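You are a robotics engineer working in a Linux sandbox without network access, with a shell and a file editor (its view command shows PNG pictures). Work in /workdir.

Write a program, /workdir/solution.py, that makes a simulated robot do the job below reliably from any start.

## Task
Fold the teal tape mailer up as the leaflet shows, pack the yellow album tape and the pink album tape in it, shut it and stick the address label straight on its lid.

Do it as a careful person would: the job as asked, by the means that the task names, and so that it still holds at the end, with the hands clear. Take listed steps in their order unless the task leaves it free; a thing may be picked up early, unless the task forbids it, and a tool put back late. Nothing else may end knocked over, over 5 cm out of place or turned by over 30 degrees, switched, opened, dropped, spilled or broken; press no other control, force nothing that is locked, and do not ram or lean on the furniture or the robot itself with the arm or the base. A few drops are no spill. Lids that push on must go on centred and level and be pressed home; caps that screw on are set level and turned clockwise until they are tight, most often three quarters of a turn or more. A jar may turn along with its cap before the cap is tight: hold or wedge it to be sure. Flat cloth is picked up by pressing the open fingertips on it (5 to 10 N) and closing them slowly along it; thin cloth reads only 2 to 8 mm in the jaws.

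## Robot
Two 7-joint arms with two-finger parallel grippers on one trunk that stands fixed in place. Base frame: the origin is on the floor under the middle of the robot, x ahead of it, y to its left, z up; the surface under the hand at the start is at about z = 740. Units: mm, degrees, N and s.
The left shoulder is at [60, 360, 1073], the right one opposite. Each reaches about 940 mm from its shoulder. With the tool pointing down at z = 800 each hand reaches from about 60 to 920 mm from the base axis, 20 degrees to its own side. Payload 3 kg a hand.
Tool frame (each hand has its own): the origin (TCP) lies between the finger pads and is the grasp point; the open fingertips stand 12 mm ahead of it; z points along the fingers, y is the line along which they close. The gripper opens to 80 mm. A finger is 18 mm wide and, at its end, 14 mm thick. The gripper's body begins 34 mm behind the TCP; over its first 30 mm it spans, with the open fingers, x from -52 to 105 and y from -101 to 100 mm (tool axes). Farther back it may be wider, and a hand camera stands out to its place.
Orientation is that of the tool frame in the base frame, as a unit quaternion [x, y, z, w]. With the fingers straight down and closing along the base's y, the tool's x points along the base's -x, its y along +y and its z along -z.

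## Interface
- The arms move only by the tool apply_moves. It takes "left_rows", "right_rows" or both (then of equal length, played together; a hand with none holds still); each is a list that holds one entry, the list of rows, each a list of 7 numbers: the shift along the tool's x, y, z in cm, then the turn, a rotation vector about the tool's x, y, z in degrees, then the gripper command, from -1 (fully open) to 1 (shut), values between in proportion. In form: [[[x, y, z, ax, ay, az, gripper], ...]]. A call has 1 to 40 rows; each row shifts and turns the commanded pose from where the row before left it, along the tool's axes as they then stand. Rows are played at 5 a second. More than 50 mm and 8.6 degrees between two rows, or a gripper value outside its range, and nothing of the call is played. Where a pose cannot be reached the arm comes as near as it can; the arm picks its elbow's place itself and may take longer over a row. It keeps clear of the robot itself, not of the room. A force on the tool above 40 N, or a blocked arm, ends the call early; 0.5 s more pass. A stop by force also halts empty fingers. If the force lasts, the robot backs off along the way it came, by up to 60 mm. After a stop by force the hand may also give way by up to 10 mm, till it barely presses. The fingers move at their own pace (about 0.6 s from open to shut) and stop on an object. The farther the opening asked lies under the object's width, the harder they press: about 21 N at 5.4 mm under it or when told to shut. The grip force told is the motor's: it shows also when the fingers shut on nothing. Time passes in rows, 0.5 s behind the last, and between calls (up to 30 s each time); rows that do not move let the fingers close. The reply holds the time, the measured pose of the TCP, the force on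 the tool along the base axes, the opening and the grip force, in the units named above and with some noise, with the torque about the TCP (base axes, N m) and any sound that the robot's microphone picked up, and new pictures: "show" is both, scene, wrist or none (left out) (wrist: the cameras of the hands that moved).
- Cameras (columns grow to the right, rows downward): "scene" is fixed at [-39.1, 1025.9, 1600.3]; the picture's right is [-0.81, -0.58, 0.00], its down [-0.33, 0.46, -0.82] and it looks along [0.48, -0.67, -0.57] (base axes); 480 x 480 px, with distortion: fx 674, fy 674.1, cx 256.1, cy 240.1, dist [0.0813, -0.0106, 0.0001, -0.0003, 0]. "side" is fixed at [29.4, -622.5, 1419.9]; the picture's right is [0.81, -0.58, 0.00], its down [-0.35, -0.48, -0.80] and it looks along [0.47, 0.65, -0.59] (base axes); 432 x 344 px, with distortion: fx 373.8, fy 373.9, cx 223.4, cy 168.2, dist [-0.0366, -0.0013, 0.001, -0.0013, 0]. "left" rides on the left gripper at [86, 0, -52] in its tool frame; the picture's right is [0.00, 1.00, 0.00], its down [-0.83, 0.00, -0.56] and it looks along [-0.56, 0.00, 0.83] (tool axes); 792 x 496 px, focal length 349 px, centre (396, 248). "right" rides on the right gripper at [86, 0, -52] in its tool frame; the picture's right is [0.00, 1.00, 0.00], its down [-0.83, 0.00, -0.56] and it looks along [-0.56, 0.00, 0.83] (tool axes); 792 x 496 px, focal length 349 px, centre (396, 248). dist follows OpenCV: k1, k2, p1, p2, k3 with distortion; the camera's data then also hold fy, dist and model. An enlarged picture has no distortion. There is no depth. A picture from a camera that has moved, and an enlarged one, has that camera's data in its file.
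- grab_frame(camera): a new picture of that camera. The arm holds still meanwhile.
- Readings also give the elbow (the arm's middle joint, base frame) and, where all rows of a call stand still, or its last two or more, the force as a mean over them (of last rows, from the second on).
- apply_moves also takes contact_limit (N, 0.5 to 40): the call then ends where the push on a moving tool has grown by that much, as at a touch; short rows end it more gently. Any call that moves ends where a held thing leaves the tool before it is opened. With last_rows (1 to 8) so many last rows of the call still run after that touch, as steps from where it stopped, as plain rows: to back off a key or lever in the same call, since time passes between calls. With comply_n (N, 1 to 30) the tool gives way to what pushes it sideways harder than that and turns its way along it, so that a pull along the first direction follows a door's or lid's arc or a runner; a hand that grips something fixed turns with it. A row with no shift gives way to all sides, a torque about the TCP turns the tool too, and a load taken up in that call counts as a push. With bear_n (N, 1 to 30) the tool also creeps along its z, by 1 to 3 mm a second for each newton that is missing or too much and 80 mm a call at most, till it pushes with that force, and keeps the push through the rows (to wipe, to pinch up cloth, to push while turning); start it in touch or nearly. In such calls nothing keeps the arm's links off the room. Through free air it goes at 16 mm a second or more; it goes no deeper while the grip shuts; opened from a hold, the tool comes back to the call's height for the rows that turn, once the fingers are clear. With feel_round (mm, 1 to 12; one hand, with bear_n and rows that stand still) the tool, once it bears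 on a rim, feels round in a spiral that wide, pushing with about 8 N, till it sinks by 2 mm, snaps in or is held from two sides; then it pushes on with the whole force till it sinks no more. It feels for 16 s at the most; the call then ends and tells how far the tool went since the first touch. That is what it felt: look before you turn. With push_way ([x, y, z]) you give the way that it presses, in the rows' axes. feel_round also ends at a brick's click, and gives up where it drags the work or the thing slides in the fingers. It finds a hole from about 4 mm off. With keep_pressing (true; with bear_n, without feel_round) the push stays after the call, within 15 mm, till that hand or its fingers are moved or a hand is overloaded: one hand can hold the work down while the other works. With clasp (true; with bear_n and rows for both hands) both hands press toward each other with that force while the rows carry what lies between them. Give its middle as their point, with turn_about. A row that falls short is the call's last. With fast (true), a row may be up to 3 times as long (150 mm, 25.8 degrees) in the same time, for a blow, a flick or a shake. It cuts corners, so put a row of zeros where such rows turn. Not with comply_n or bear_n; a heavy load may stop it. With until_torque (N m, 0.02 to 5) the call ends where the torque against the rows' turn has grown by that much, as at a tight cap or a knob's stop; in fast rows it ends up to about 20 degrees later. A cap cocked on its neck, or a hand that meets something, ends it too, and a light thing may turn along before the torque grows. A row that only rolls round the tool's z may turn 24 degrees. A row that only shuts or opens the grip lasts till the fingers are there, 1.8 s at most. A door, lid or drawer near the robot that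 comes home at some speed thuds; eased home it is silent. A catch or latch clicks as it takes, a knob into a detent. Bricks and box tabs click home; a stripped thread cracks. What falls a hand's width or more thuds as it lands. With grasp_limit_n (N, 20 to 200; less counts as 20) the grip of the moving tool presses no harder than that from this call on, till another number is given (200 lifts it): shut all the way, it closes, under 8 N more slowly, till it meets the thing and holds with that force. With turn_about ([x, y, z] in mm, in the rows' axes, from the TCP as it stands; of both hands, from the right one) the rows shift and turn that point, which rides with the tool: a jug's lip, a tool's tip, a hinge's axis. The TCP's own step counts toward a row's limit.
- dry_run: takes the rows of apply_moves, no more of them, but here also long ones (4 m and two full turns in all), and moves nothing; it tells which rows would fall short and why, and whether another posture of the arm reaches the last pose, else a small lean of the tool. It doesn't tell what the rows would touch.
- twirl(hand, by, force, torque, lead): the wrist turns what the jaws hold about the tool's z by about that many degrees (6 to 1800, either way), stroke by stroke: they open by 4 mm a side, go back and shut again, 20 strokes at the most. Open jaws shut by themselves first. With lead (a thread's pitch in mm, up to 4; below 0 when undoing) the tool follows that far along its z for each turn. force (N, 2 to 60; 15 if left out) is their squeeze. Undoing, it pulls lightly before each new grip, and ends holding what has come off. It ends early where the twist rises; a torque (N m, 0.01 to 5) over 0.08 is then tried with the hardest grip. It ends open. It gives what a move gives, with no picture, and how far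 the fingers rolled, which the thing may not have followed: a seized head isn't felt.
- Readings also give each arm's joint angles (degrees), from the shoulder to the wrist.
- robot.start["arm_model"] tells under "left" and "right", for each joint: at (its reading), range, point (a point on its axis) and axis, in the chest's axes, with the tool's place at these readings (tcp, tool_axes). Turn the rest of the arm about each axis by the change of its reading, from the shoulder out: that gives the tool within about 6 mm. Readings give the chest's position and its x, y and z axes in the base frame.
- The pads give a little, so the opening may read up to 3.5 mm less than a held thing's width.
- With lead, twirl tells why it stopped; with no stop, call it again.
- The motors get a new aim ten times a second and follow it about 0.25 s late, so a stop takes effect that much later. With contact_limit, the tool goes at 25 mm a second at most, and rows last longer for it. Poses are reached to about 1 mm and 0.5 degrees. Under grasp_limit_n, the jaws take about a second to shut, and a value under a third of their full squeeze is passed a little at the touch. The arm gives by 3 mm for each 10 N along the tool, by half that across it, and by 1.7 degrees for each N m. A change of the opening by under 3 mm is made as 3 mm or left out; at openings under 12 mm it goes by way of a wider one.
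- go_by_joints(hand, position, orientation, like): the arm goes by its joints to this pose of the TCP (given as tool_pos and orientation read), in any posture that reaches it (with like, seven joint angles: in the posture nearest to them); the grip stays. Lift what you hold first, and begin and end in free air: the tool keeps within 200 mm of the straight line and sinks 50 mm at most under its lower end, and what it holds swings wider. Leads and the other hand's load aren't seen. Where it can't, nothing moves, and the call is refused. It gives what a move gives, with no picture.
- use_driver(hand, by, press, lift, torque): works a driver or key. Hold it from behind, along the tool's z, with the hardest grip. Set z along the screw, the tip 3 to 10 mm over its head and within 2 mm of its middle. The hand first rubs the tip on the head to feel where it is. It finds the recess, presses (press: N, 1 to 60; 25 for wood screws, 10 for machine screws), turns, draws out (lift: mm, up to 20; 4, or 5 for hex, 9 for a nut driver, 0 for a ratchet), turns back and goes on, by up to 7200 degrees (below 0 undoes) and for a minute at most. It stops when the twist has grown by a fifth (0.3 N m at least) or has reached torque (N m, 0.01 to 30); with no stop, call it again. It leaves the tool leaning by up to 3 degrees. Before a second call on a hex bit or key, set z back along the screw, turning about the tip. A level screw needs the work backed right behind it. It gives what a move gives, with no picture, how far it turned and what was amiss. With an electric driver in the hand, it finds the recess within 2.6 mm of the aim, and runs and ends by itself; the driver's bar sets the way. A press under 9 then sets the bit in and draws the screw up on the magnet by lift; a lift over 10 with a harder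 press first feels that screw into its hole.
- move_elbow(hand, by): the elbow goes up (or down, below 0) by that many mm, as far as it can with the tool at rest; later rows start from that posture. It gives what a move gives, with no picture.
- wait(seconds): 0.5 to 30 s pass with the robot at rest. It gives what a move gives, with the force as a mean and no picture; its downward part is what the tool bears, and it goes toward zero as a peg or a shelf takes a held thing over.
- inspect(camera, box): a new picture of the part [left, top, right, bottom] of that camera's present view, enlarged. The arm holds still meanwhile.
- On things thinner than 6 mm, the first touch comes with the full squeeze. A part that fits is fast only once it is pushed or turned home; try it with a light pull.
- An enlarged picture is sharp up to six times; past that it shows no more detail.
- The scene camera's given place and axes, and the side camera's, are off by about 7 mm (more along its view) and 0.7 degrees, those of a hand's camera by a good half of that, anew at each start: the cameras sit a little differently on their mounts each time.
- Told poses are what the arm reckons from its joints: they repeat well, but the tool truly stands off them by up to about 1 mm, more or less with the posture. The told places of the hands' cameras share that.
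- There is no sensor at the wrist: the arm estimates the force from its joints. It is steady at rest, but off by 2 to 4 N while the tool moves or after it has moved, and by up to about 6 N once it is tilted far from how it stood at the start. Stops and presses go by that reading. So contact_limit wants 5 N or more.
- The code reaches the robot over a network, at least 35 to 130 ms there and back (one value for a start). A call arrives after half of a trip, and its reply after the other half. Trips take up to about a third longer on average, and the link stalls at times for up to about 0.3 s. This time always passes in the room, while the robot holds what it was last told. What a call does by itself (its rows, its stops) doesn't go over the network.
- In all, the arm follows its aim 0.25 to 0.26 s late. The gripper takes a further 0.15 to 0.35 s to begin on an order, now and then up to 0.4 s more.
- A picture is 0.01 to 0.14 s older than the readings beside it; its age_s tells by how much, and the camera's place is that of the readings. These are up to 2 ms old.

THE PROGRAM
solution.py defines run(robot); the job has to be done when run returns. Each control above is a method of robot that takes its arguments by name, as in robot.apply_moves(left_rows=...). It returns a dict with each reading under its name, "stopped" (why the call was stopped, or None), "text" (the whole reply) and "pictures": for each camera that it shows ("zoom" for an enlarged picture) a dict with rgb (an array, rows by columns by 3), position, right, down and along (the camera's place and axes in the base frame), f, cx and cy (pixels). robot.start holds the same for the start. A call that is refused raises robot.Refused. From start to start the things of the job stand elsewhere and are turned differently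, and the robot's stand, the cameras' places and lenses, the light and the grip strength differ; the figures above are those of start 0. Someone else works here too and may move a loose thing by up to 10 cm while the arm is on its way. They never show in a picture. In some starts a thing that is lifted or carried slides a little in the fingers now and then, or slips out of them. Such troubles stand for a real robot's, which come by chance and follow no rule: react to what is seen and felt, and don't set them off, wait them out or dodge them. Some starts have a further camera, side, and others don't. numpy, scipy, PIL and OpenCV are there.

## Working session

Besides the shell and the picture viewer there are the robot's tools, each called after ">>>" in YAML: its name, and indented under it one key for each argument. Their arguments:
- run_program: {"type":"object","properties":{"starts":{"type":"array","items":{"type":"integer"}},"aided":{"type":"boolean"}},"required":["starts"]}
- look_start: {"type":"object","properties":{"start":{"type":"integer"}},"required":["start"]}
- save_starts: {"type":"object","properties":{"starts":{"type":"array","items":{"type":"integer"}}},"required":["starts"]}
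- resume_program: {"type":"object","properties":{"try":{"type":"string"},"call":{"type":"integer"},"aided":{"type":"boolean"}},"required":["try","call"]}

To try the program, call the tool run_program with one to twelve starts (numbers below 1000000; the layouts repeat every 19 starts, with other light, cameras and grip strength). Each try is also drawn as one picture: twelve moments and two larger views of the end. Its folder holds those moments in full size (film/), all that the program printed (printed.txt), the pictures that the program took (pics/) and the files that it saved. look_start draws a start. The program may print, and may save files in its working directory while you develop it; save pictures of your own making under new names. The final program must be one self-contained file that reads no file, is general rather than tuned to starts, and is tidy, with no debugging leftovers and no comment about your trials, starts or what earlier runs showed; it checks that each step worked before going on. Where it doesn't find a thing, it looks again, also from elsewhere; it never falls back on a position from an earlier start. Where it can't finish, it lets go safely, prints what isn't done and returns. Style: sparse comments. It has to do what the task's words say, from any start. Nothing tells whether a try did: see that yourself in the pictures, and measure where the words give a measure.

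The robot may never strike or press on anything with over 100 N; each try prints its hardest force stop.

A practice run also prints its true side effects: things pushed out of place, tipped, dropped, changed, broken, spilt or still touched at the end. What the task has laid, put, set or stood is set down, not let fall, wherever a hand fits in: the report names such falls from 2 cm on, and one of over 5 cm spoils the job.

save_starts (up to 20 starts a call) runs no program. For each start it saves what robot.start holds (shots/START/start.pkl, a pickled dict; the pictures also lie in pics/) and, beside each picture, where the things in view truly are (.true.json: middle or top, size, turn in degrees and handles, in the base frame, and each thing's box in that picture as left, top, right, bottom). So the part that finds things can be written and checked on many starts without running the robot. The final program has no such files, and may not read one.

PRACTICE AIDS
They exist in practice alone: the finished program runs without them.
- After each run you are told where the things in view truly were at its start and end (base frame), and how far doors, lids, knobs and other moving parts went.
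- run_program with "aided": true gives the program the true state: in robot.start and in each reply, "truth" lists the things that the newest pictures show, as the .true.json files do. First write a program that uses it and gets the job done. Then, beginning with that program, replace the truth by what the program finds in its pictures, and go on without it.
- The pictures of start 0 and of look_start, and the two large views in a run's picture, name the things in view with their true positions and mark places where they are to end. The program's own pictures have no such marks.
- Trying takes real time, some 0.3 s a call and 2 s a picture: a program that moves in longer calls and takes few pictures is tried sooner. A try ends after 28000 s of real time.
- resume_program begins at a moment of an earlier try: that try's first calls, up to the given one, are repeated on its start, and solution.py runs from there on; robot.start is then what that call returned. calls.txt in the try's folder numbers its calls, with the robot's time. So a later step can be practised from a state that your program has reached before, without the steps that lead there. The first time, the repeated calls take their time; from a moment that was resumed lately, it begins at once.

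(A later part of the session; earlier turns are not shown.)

View /workdir/v/a.png

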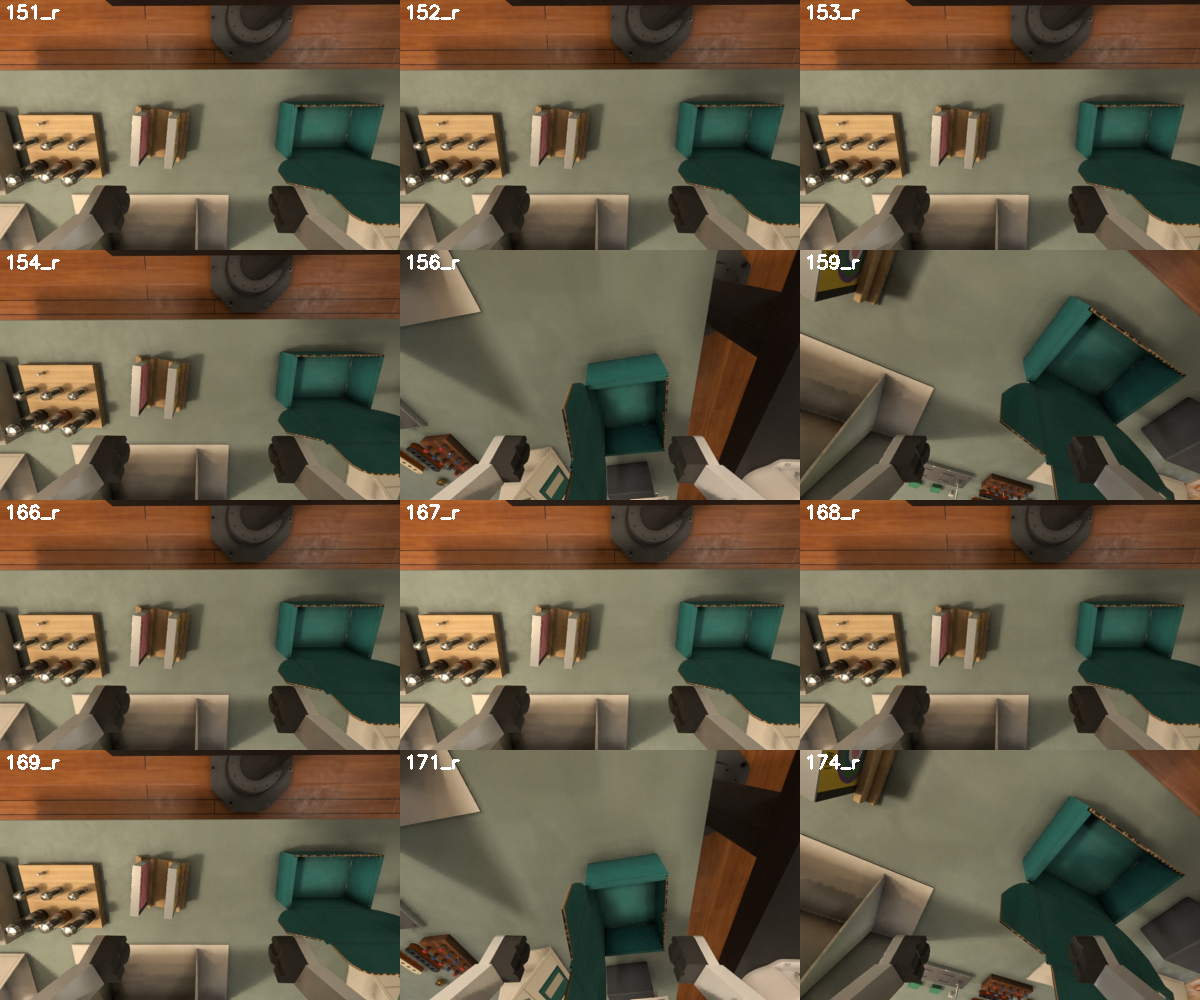

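```bash
cd /workdir && ls && cmp solution.py old/final_147.py && wc -l solution.py p_base.py p_eyes.py p_job.py
```

```text
__pycache__
card.py
data
dev.py
e_drop.py
e_drop2.py
e_drop3.py
e_full.py
e_lab.py
e_lab2.py
e_lab3.py
e_lab4.py
e_lid.py
e_lk.py
e_lk2.py
e_lock.py
e_pass.py
e_pass2.py
e_rest.py
e_roll.py
e_sq.py
e_survey.py
e_t.py
e_tip.py
exp.py
fast.py
fin.py
final_latest.py
geo.py
ikb.py
ikc.py
ikfit.py
jl.py
jl2.py
keep.sh
kin.py
lay.py
lb.pkl
mk.py
mkd.sh
mock.py
mont.py
old
ortho.py
p_base.py
p_eyes.py
p_job.py
pics
post.py
probe.py
rk.pkl
runs
set.pkl
shots
sites.py
solution.py
start0
startposes.pkl
sum.sh
t_159.py
t_186.py
t_238.py
t_240.py
t_259.py
t_alt.py
t_avg.py
t_blank.py
t_box.py
t_cal.py
t_cal2.py
t_chg.py
t_chk.py
t_close.py
t_crop.py
t_end.py
t_exp.py
t_feeder.py
t_in.py
t_in2.py
t_j.py
t_j2.py
t_job.py
t_lab.py
t_lb.py
t_lb2.py
t_loose.py
t_mat.py
t_mos.py
t_near.py
t_path.py
t_rack.py
t_rk.py
t_rk2.py
t_rosy.py
t_rosy2.py
t_set.py
t_start.py
t_start2.py
t_two.py
t_v.py
t_v2.py
t_vis.py
t_x.py
tp.sh
tr.sh
util.py
v
vt.py
  1247 solution.py
   227 p_base.py
   185 p_eyes.py
   939 p_job.py
  2598 total
```

```bash
cd /workdir && cat p_base.py
```

```text
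import re
from contextlib import suppress

import cv2
import numpy as np
from scipy.optimize import least_squares
from scipy.spatial import ConvexHull
from scipy.spatial.transform import Rotation

X, Y, Z = np.eye(3)
DOWN = np.diag([-1.0, 1.0, -1.0])
SIDE = {'left': 1, 'right': -1}
OTHER = {'left': 'right', 'right': 'left'}
TABLE = 740.0
ELBOW_OUT = [-35, 69, 72, 132, -85, 63, 93]
AT_FEEDER = {'left': [-105, 50, 66, 154, -115, 20, -40], 'right': [60, 60, 15, 70, -60, 38, 20]}
OVER_LID = [5, 28, 45, 142, -130, 42, 70]


def vec(*v):
    return np.array(v, float)


def rot(axis, deg):
    return Rotation.from_rotvec(np.asarray(axis, float) * np.radians(deg)).as_matrix()


def sin(deg):
    return np.sin(np.radians(deg))


def cos(deg):
    return np.cos(np.radians(deg))


class Failed(Exception):
    pass


def raised(p, height):
    """The place straight above p that is at least this high over the table."""
    return p + Z * max(0, TABLE + height - p[2])


def to(p=None, M=None, w=None, speed=220, rest=0):
    """A waypoint: place and axes of the tool, opening, mm/s, and rows of rest after it."""
    return p, M, w, speed, rest


def tip(p, M, w=None, speed=220, rest=0):
    """The waypoint that puts the point midway between the fingertips at p."""
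    return to(p - 12 * M[:, 2], M, w, speed, rest)


def jaws(w, rest=0):
    return to(w=w, rest=rest)


def across(M, way):
    """The closing direction of the jaws, signed to agree with way."""
    return M[:, 1] * np.sign(M[:, 1] @ way)


def poke(p, push, M, **how):
    """The waypoint at which the side of the shut fingers touches p, pushing along push."""
    return tip(p - push * (9 * abs(M[:, 0] @ push) + 14 * abs(M[:, 1] @ push)), M, 0, **how)


class Frame:
    """A level frame: u points away from the robot, v to the left (to the right if side is -1)."""

    def __init__(self, origin, yaw, side=1):
        self.origin, self.yaw, self.side = np.array(origin, float), yaw, side
        self.axes = rot(Z, yaw) * [1, side, 1]

    def of(self, hand):
        return Frame(self.origin, self.yaw, SIDE[hand])

    def at(self, u, v, z):
        return self.origin + self.axes @ vec(u, v, z)

    def dir(self, u, v, z):
        return self.axes @ vec(u, v, z)

    def local(self, p):
        return (np.asarray(p, float) - self.origin) @ self.axes

    def apart(self, other):
        return np.linalg.norm(self.origin - other.origin) + abs(self.yaw - other.yaw)

    def tool(self, camera, back=0.0, out=0.0):
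        """Fingers down with the camera turned from the front towards +v, the hand leaning towards +u and +v."""
        lean = rot(Y, back) @ rot(X, -self.side * out)
        return rot(Z, self.yaw) @ lean @ rot(Z, -self.side * camera) @ DOWN

    def tip(self, u, v, z, M, w=None, **how):
        return tip(self.at(u, v, z), M, w, **how)

    def press(self, u, v, z, M, w, depth):
        """Waypoints that set the fingertips gently on a surface at height z and press depth mm into it."""
        p, give = self.at(u, v, z), Z + M[2, 2] * M[:, 2]
        return [tip(p + 9 * Z, M, w, rest=1), tip(p - min(2, depth) * Z, M, speed=14), tip(p - depth * give / give[2], M, speed=25)]


BASE = Frame((0, 0, TABLE), 0)


def line(start, way):
    """The poses (place, axes, opening), one for each row, that lead from start through the waypoints."""
    (p, M, gap), poses = start, []
    for q, N, w, speed, rest in way:
        q, N, gap = p if q is None else q, M if N is None else N, gap if w is None else w
        turn = Rotation.from_matrix(M.T @ N).as_rotvec(degrees=True)
        n = max(1, int(np.ceil(max(np.linalg.norm(q - p) * 5 / speed, np.linalg.norm(turn) / 8.4) - 1e-4)))
        poses += [(p + (q - p) * k / n, M @ rot(turn, k / n), gap) for k in range(1, n + 1)]
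        poses += poses[-1:] * rest
        p, M = q, N
    return poses


def from_shoulder(hand, p, M):
    """The wrist as seen from its shoulder."""
    return p - 210 * M[:, 2] - vec(60, 360 * SIDE[hand], 1073)


def rows(start, path):
    return [[[*map(float, M.T @ (q - p) / 10), *map(float, Rotation.from_matrix(M.T @ N).as_rotvec(degrees=True)), 1 - gap / 40]
             for (p, M, _), (q, N, gap) in zip([start] + path, path)]]


def padded(paths):
    n = max(map(len, paths.values()))
    return {h: path + path[-1:] * (n - len(path)) for h, path in paths.items()}


class Arms:
    """Plays waypoints. goal is where each hand should be, aim where the robot was last told to hold it."""

    def __init__(self, robot):
        self.robot, self.last, self.heard = robot, robot.start, ''
        self.aim = {h: (*self.pose(h), float(np.clip(self.width(h), 0, 80))) for h in SIDE}
        self.goal = dict(self.aim)

    def pose(self, hand):
        return (np.array(self.last[hand + '_tool_pos'], float),
                Rotation.from_quat(self.last[hand + '_orientation']).as_matrix())

    def fingertips(self, hand):
        p, M = self.pose(hand)
        return p + 12 * M[:, 2]

    def width(self, hand):
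        return self.last[hand + '_width']

    def short_of(self, hand, waypoint):
        return np.linalg.norm(self.pose(hand)[0] - waypoint[0])

    def elbow_is_up(self, hand):
        return self.last[hand + '_joint angles'][1] < 35

    def send(self, paths, **options):
        """One call. Returns the row in which it was stopped, or None."""
        self.last = self.robot.apply_moves(**{h + '_rows': rows(self.aim[h], path) for h, path in paths.items()}, **options)
        self.aim.update({h: path[-1] for h, path in paths.items()})
        lines = self.last['text'].split('\n')
        self.heard += ''.join(t for t in lines if t.startswith('heard'))
        stop = self.last['stopped']
        for h in SIDE:
            if stop or any(t.startswith(h + ' hand out of reach') for t in lines):
                self.aim[h] = (*self.pose(h), self.aim[h][2])
        self.note(lines, stop)  #D
        if stop:
            return int((re.findall(r'row (\d+)', stop) or [min(map(len, paths.values()))])[0])

    def go(self, ways, **options):
        """Plays waypoints for one or both hands; after a stop it goes on slowly. False if a touch ended the move."""
        ways = {**{h: [to()] for h in SIDE if self.aim[h] is not self.goal[h]}, **ways}
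        paths = padded({h: line(self.goal[h], way) for h, way in ways.items()})
        goals, stops, slow = {h: path[-1] for h, path in paths.items()}, 0, 0
        while any(paths.values()):
            paths = padded({h: line(self.aim[h], [to(*pose, speed=20 if i < slow else 245) for i, pose in enumerate(path)])
                            for h, path in paths.items()})
            row = self.send({h: path[:40] for h, path in paths.items()}, **options)
            paths = {h: path[40 if row is None else max(row - 2, 0):] for h, path in paths.items()}
            stops, slow = stops + (row is not None), 0 if row is None else 3
            if row and ('contact_limit' in options or stops > 1):
                break
            if row:
                paths = {h: paths.get(h) or [goals.get(h, self.goal[h])] for h in SIDE}
                paths = padded(paths)
        self.goal.update({h: self.aim[h] for h in paths})
        touched = stops > 0 and 'contact_limit' in options
        if not touched and any(np.linalg.norm(self.aim[h][0] - goal[0]) > 20 for h, goal in goals.items()):
            raise Failed(self.last['stopped'] or 'a hand did not get to its place')
        return not touched

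    def travel(self, hand, *way):
        """The same way through free air, bowed forward where the wrist would come too near the shoulder."""
        bowed = []
        for p, M, gap in line(self.goal[hand], way)[:-1]:
            x, y, z = from_shoulder(hand, p, M)
            bowed.append(to(p + X * max(0, np.sqrt(max(285 ** 2 - y * y - z * z, 0)) - abs(x)), M, gap, 245))
        return bowed + [way[-1]]

    def rise(self, hand, height):
        return to(raised(self.goal[hand][0], height), speed=120)

    def wait(self, seconds):
        self.last = self.robot.wait(seconds=seconds)

    def shortfall(self, hand, way):
        """What the robot has against these waypoints; nothing if it reaches them all."""
        text = self.robot.dry_run(**{hand + '_rows': rows(self.aim[hand], [(p, M, 80) for p, M, *_ in way])})['text']
        return text if 'fall short' in text else ''

    def swing(self, hand, waypoint, like):
        """Goes to a waypoint by the joints, into the posture nearest to like."""
        p, M = waypoint[:2]
        try:
            self.last = self.robot.go_by_joints(hand=hand, position=p.tolist(), like=like,
                                                orientation=Rotation.from_matrix(M).as_quat().tolist())
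        except self.robot.Refused:
            return False
        arrived = np.linalg.norm(self.pose(hand)[0] - p) < 5
        self.aim[hand] = self.goal[hand] = (*((p, M) if arrived else self.pose(hand)), self.aim[hand][2])
        return arrived
```

```bash
cd /workdir && cat p_eyes.py
```

```text
# ---- seeing

def teal(r, g, b):
    return np.clip((g - r) / (g + r + 20) / 0.4, -0.1, 1.5)


def wood(r, g, b):
    return np.clip((r - g) / (r + g + 20) / 0.15, -0.2, 1.3)


def not_wood(r, g, b):
    return -wood(r, g, b)


def rosy(r, g, b):
    return (r + b - 2 * g) / (r + g + b + 30)


def pale(r, g, b):
    return np.sqrt((r + g + b) / 300)


def colour(r, g, b):
    return 4 * np.log(np.dstack([r, g, b]) + 25)


def block(us, vs, zs):
    return np.array([(u, v, z) for u in us for v in vs for z in zs], float)


class Shape:
    """Convex parts, or else anticlockwise chains of edges, inside which a feature of the picture is higher than outside."""

    def __init__(self, feature, *parts, convex=True):
        self.feature, self.parts, self.convex = feature, [np.array(part, float) for part in parts], convex

    def outline(self, eye, spacing):
        """Points on the outline as it is seen from eye, with their outward normals."""
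        points, normals = [], []
        for part in self.parts:
            if self.convex:
                order = ConvexHull((part - eye)[:, :2] / (eye - part)[:, 2:]).vertices
                part = part[[*order, order[0]]]
            for a, b in zip(part, part[1:]):
                n = max(1, round(np.linalg.norm(b - a) / spacing))
                normal = np.cross(b - a, eye - a)
                points += [a + (b - a) * (k + 0.5) / n for k in range(n)]
                normals += [normal / np.linalg.norm(normal)] * n
        return np.array(points), np.array(normals)


HALF = [(282.7, 0), (282.7, 52), (276, 66), (262, 72.6), (227, 72.6), (221, 78.5), (202.5, 129), (167, 129), (144, 114), (127, 96), (119, 80),
        (115.5, 87), (114, 112), (99.5, 137.5), (58, 137.5), (57.7, 150), (53.8, 151), (50.7, 215.5), (-50.7, 215.5), (-53.8, 151), (-57.7, 150),
        (-58, 137.5), (-99.5, 137.5), (-114, 112), (-115.5, 87), (-117.6, 85), (-117.6, 11), (-110, 7.3), (-107, 0)]
BLANK = Shape(teal, [(u, v, 2.8) for u, v in HALF], [(u, -v, 2.8) for u, v in HALF[::-1]], convex=False)
WINGS = Shape(teal, [(u - 56.5, v, 1.4) for u, v in HALF[3:11]], [(u - 56.5, -v, 1.4) for u, v in HALF[10:2:-1]], convex=False)
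BOX = Shape(teal, block((-58, 58), (-89.4, 89.4), (0, 63)), block((-54.3, 58), (-89.4, 89.4), [62.5]))
MAT_FRONT = Shape(not_wood, [(0, 560, 0), (0, -560, 0)], convex=False)
MAT_END = Shape(not_wood, [(220, 0, 0), (0, 0, 0)], convex=False)
HOLDER = Shape(wood, block((-60, 60), (-62.5, 62.5), (0, 8)))
TAPE_TOP = block((-54.5, 54.5), (-8.5, 8.5), [78])
STANDING, LYING = (Shape(colour, block((-54.5, 54.5), (-v, v), [z]), block((-54.5, 54.5), (-v, v), (0, z))) for v, z in ((8.5, 70), (35, 17)))
FEEDER = Shape(colour, block((-13, 97), (-60, 60), (0, 74)))
ON_FEEDER = Shape(pale, block((-45, 45), (-30, 30), [75]))
ON_LID = Shape(pale, block((-45, 45), (-30, 30), [0]))
HANGING = Shape(pale, [(-30, -30, 0), (0, -30, -2), (30, -30, -6), (30, 30, -6), (0, 30, -2), (-30, 30, 0)], convex=False)


class View:
    """A picture from a hand's camera. mount is the shift and turn by which that camera sits off its told place."""

    before = None  # an earlier view, whose edges do not count

    def __init__(self, picture, mount, opening):
        self.rgb, self.mount, self.shift, self.features = picture['rgb'].astype(np.float32), mount, np.zeros(3), {}
        self.position = np.array(picture['position'], float)
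        self.axes = np.array([picture[k] for k in ('right', 'down', 'along')], float).T
        self.f, self.centre = picture['f'], vec(picture['cx'], picture['cy']) - 0.5
        row, column = np.indices(self.rgb.shape[:2])
        aside, low = abs(column - picture['cx']), row - 332
        self.fingers = (low > 0) & (aside > 1.65 * opening - 25) & (aside < 1.8 * opening + 73 + low * (0.7 + 0.006 * opening))

    def eye(self):
        return self.position + self.shift + self.axes @ self.mount[:3]

    def pixels(self, points):
        local = (points - self.eye()) @ (self.axes @ rot(self.mount[3:], 1))
        return self.centre + self.f * local[..., :2] / np.maximum(local[..., 2:], 1e-3)

    def sample(self, feature, points, blur=0.7):
        """The feature at a table of points; nan where they are not in sight."""
        if (feature, blur) not in self.features:
            image = cv2.GaussianBlur(feature(*cv2.split(self.rgb)), (0, 0), blur)
            image[self.fingers] = np.nan
            self.features[feature, blur] = image
        where = np.clip(self.pixels(points), -9, 9999).astype(np.float32)
        return cv2.remap(self.features[feature, blur], where, None, cv2.INTER_LINEAR, borderValue=(np.nan,) * 3)

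    def mean(self, feature, frame, us, vs, zs):
        values = self.sample(feature, frame.origin + block(us, vs, zs)[None] @ frame.axes.T)
        return np.nansum(values) / max(np.isfinite(values).sum(), 1)

    def step(self, shape, points, across, blur=0.7):
        """How much the feature falls across these points; for colour, how much it changes."""
        change = self.sample(shape.feature, points - across, blur) - self.sample(shape.feature, points + across, blur)
        change = change if change.ndim == 2 else np.linalg.norm(change, axis=2)
        return change - self.before.step(shape, points, across, blur) if self.before else change

    def match(self, shape, origin, axes, reach):
        """The outline points that have an edge within reach, its pixels and normals, and which points are in sight."""
        points, normals = shape.outline((self.eye() - origin) @ axes, 5)
        placed, normals = origin + points @ axes.T, normals @ axes.T
        pixel = normals * np.linalg.norm(placed - self.eye(), axis=1)[:, None] / self.f
        offsets = np.arange(-reach, reach + 0.1, 0.25)
        steps = self.step(shape, placed[:, None] + offsets[:, None] * pixel[:, None], 1.5 * pixel[:, None])
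        seen = np.isfinite(steps).all(1)
        best = np.nan_to_num(steps * (1 - 0.3 * (offsets / reach) ** 2)).argmax(1)
        good = seen & (steps[range(len(best)), best] > 0.15) & (abs(offsets[best]) < reach)
        found = placed + offsets[best, None] * pixel
        outward = self.pixels(found + pixel) - self.pixels(found)
        return points[good], self.pixels(found)[good], outward[good] / np.linalg.norm(outward[good], axis=1)[:, None], seen


def peaks(views, shape, near, reach, pitch, turns, most):
    """So many frames near this one, well apart, in which the shape's outline shows best, each with how well it shows."""
    origins = near.origin + block(*[np.arange(-r, r + 0.1, pitch) for r in np.broadcast_to(reach, 2)], [0])
    scores, found = np.zeros((len(turns), len(origins))), []
    for score, turn in zip(scores, turns):
        axes, total, count = rot(Z, near.yaw + turn), 0, 0
        for view in views:
            points, normals = shape.outline((view.eye() - near.origin) @ axes, max(1.5 * pitch, 6))
            fall = view.step(shape, origins[:, None] + points @ axes.T, pitch * normals @ axes.T, max(pitch / 3, 0.7))
            total, count = total + np.nansum(np.minimum(fall, 1), axis=1), count + np.isfinite(fall).sum(1) + 0.25 * len(points)
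        score[:] = total / count
    for _ in range(most):
        k, i = np.unravel_index(scores.argmax(), scores.shape)
        found.append((Frame(origins[i], near.yaw + turns[k]), scores[k, i]))
        scores[:, np.linalg.norm(origins - origins[i], axis=1) < 50] = -np.inf
    return found


def scan(*search):
    return peaks(*search, 1)[0]


def fit(views, shape, origin, axes, reaches, give=(30, 30, 0.2, 0.03, 0.03, 10), slack=(), whole=0):
    """The shift and turn in its own axes that lay the shape on the edges seen, and the share of its outline that fits.
    give is how far each of them may be expected to go; slack lists further (array, give) to be found along with them.
    Where less of the outline than the part whole is in sight, the rest of that part counts as not fitting."""
    x = np.concatenate([np.zeros(6)] + [array for array, _ in slack])
    sigma = np.concatenate([give] + [spread for _, spread in slack])

    def misses(x):
        at = 6
        for array, _ in slack:
            array[:], at = x[at:at + len(array)], at + len(array)
        p, M = origin + axes @ x[:3], axes @ rot(x[3:6], 1)
        return np.concatenate([np.sum((view.pixels(p + points @ M.T) - pixels) * normals, axis=1)
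                               for view, (points, pixels, normals, _) in zip(views, matches)])

    for reach in reaches:
        matches = [view.match(shape, origin + axes @ x[:3], axes @ rot(x[3:6], 1), reach) for view in views]
        x = least_squares(lambda x: np.r_[reach / 2 * np.arctan(misses(x) * 3 / reach), x / sigma], x, x_scale=sigma, max_nfev=15).x
        missed = abs(misses(x))
    return x[:6], np.sum(missed < 2) / max(sum(m[3].sum() for m in matches), whole * len(matches[0][3]), 20)


def settle(views, shape, frame, reaches=(5, 3), **how):
    x, share = fit(views, shape, frame.origin, frame.axes, reaches, **how)
    return Frame(frame.at(x[0], x[1], 0), frame.yaw + x[5]), share


def locate(views, shape, near, reach, turn, pitch=8, **how):
    """Where the shape lies, within reach mm and turn degrees of near, and the share of its outline that fits there."""
    frame, _ = scan(views, shape, near, reach, pitch, np.arange(-turn, turn + 1, 6))
    frame, _ = scan(views, shape, frame, 1.5 * pitch, pitch / 4, np.arange(-4.5, 5, 1.5))
    return settle(views, shape, frame, **how)


def likeliest(candidates, refine):
    """The best of the candidates once refined, and its merit: how well it showed times the share of it that fits."""
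    refined = [(*refine(frame), score) for frame, score in candidates]
    return max(((frame, share * score) for frame, share, score in refined), key=lambda found: found[1])
```

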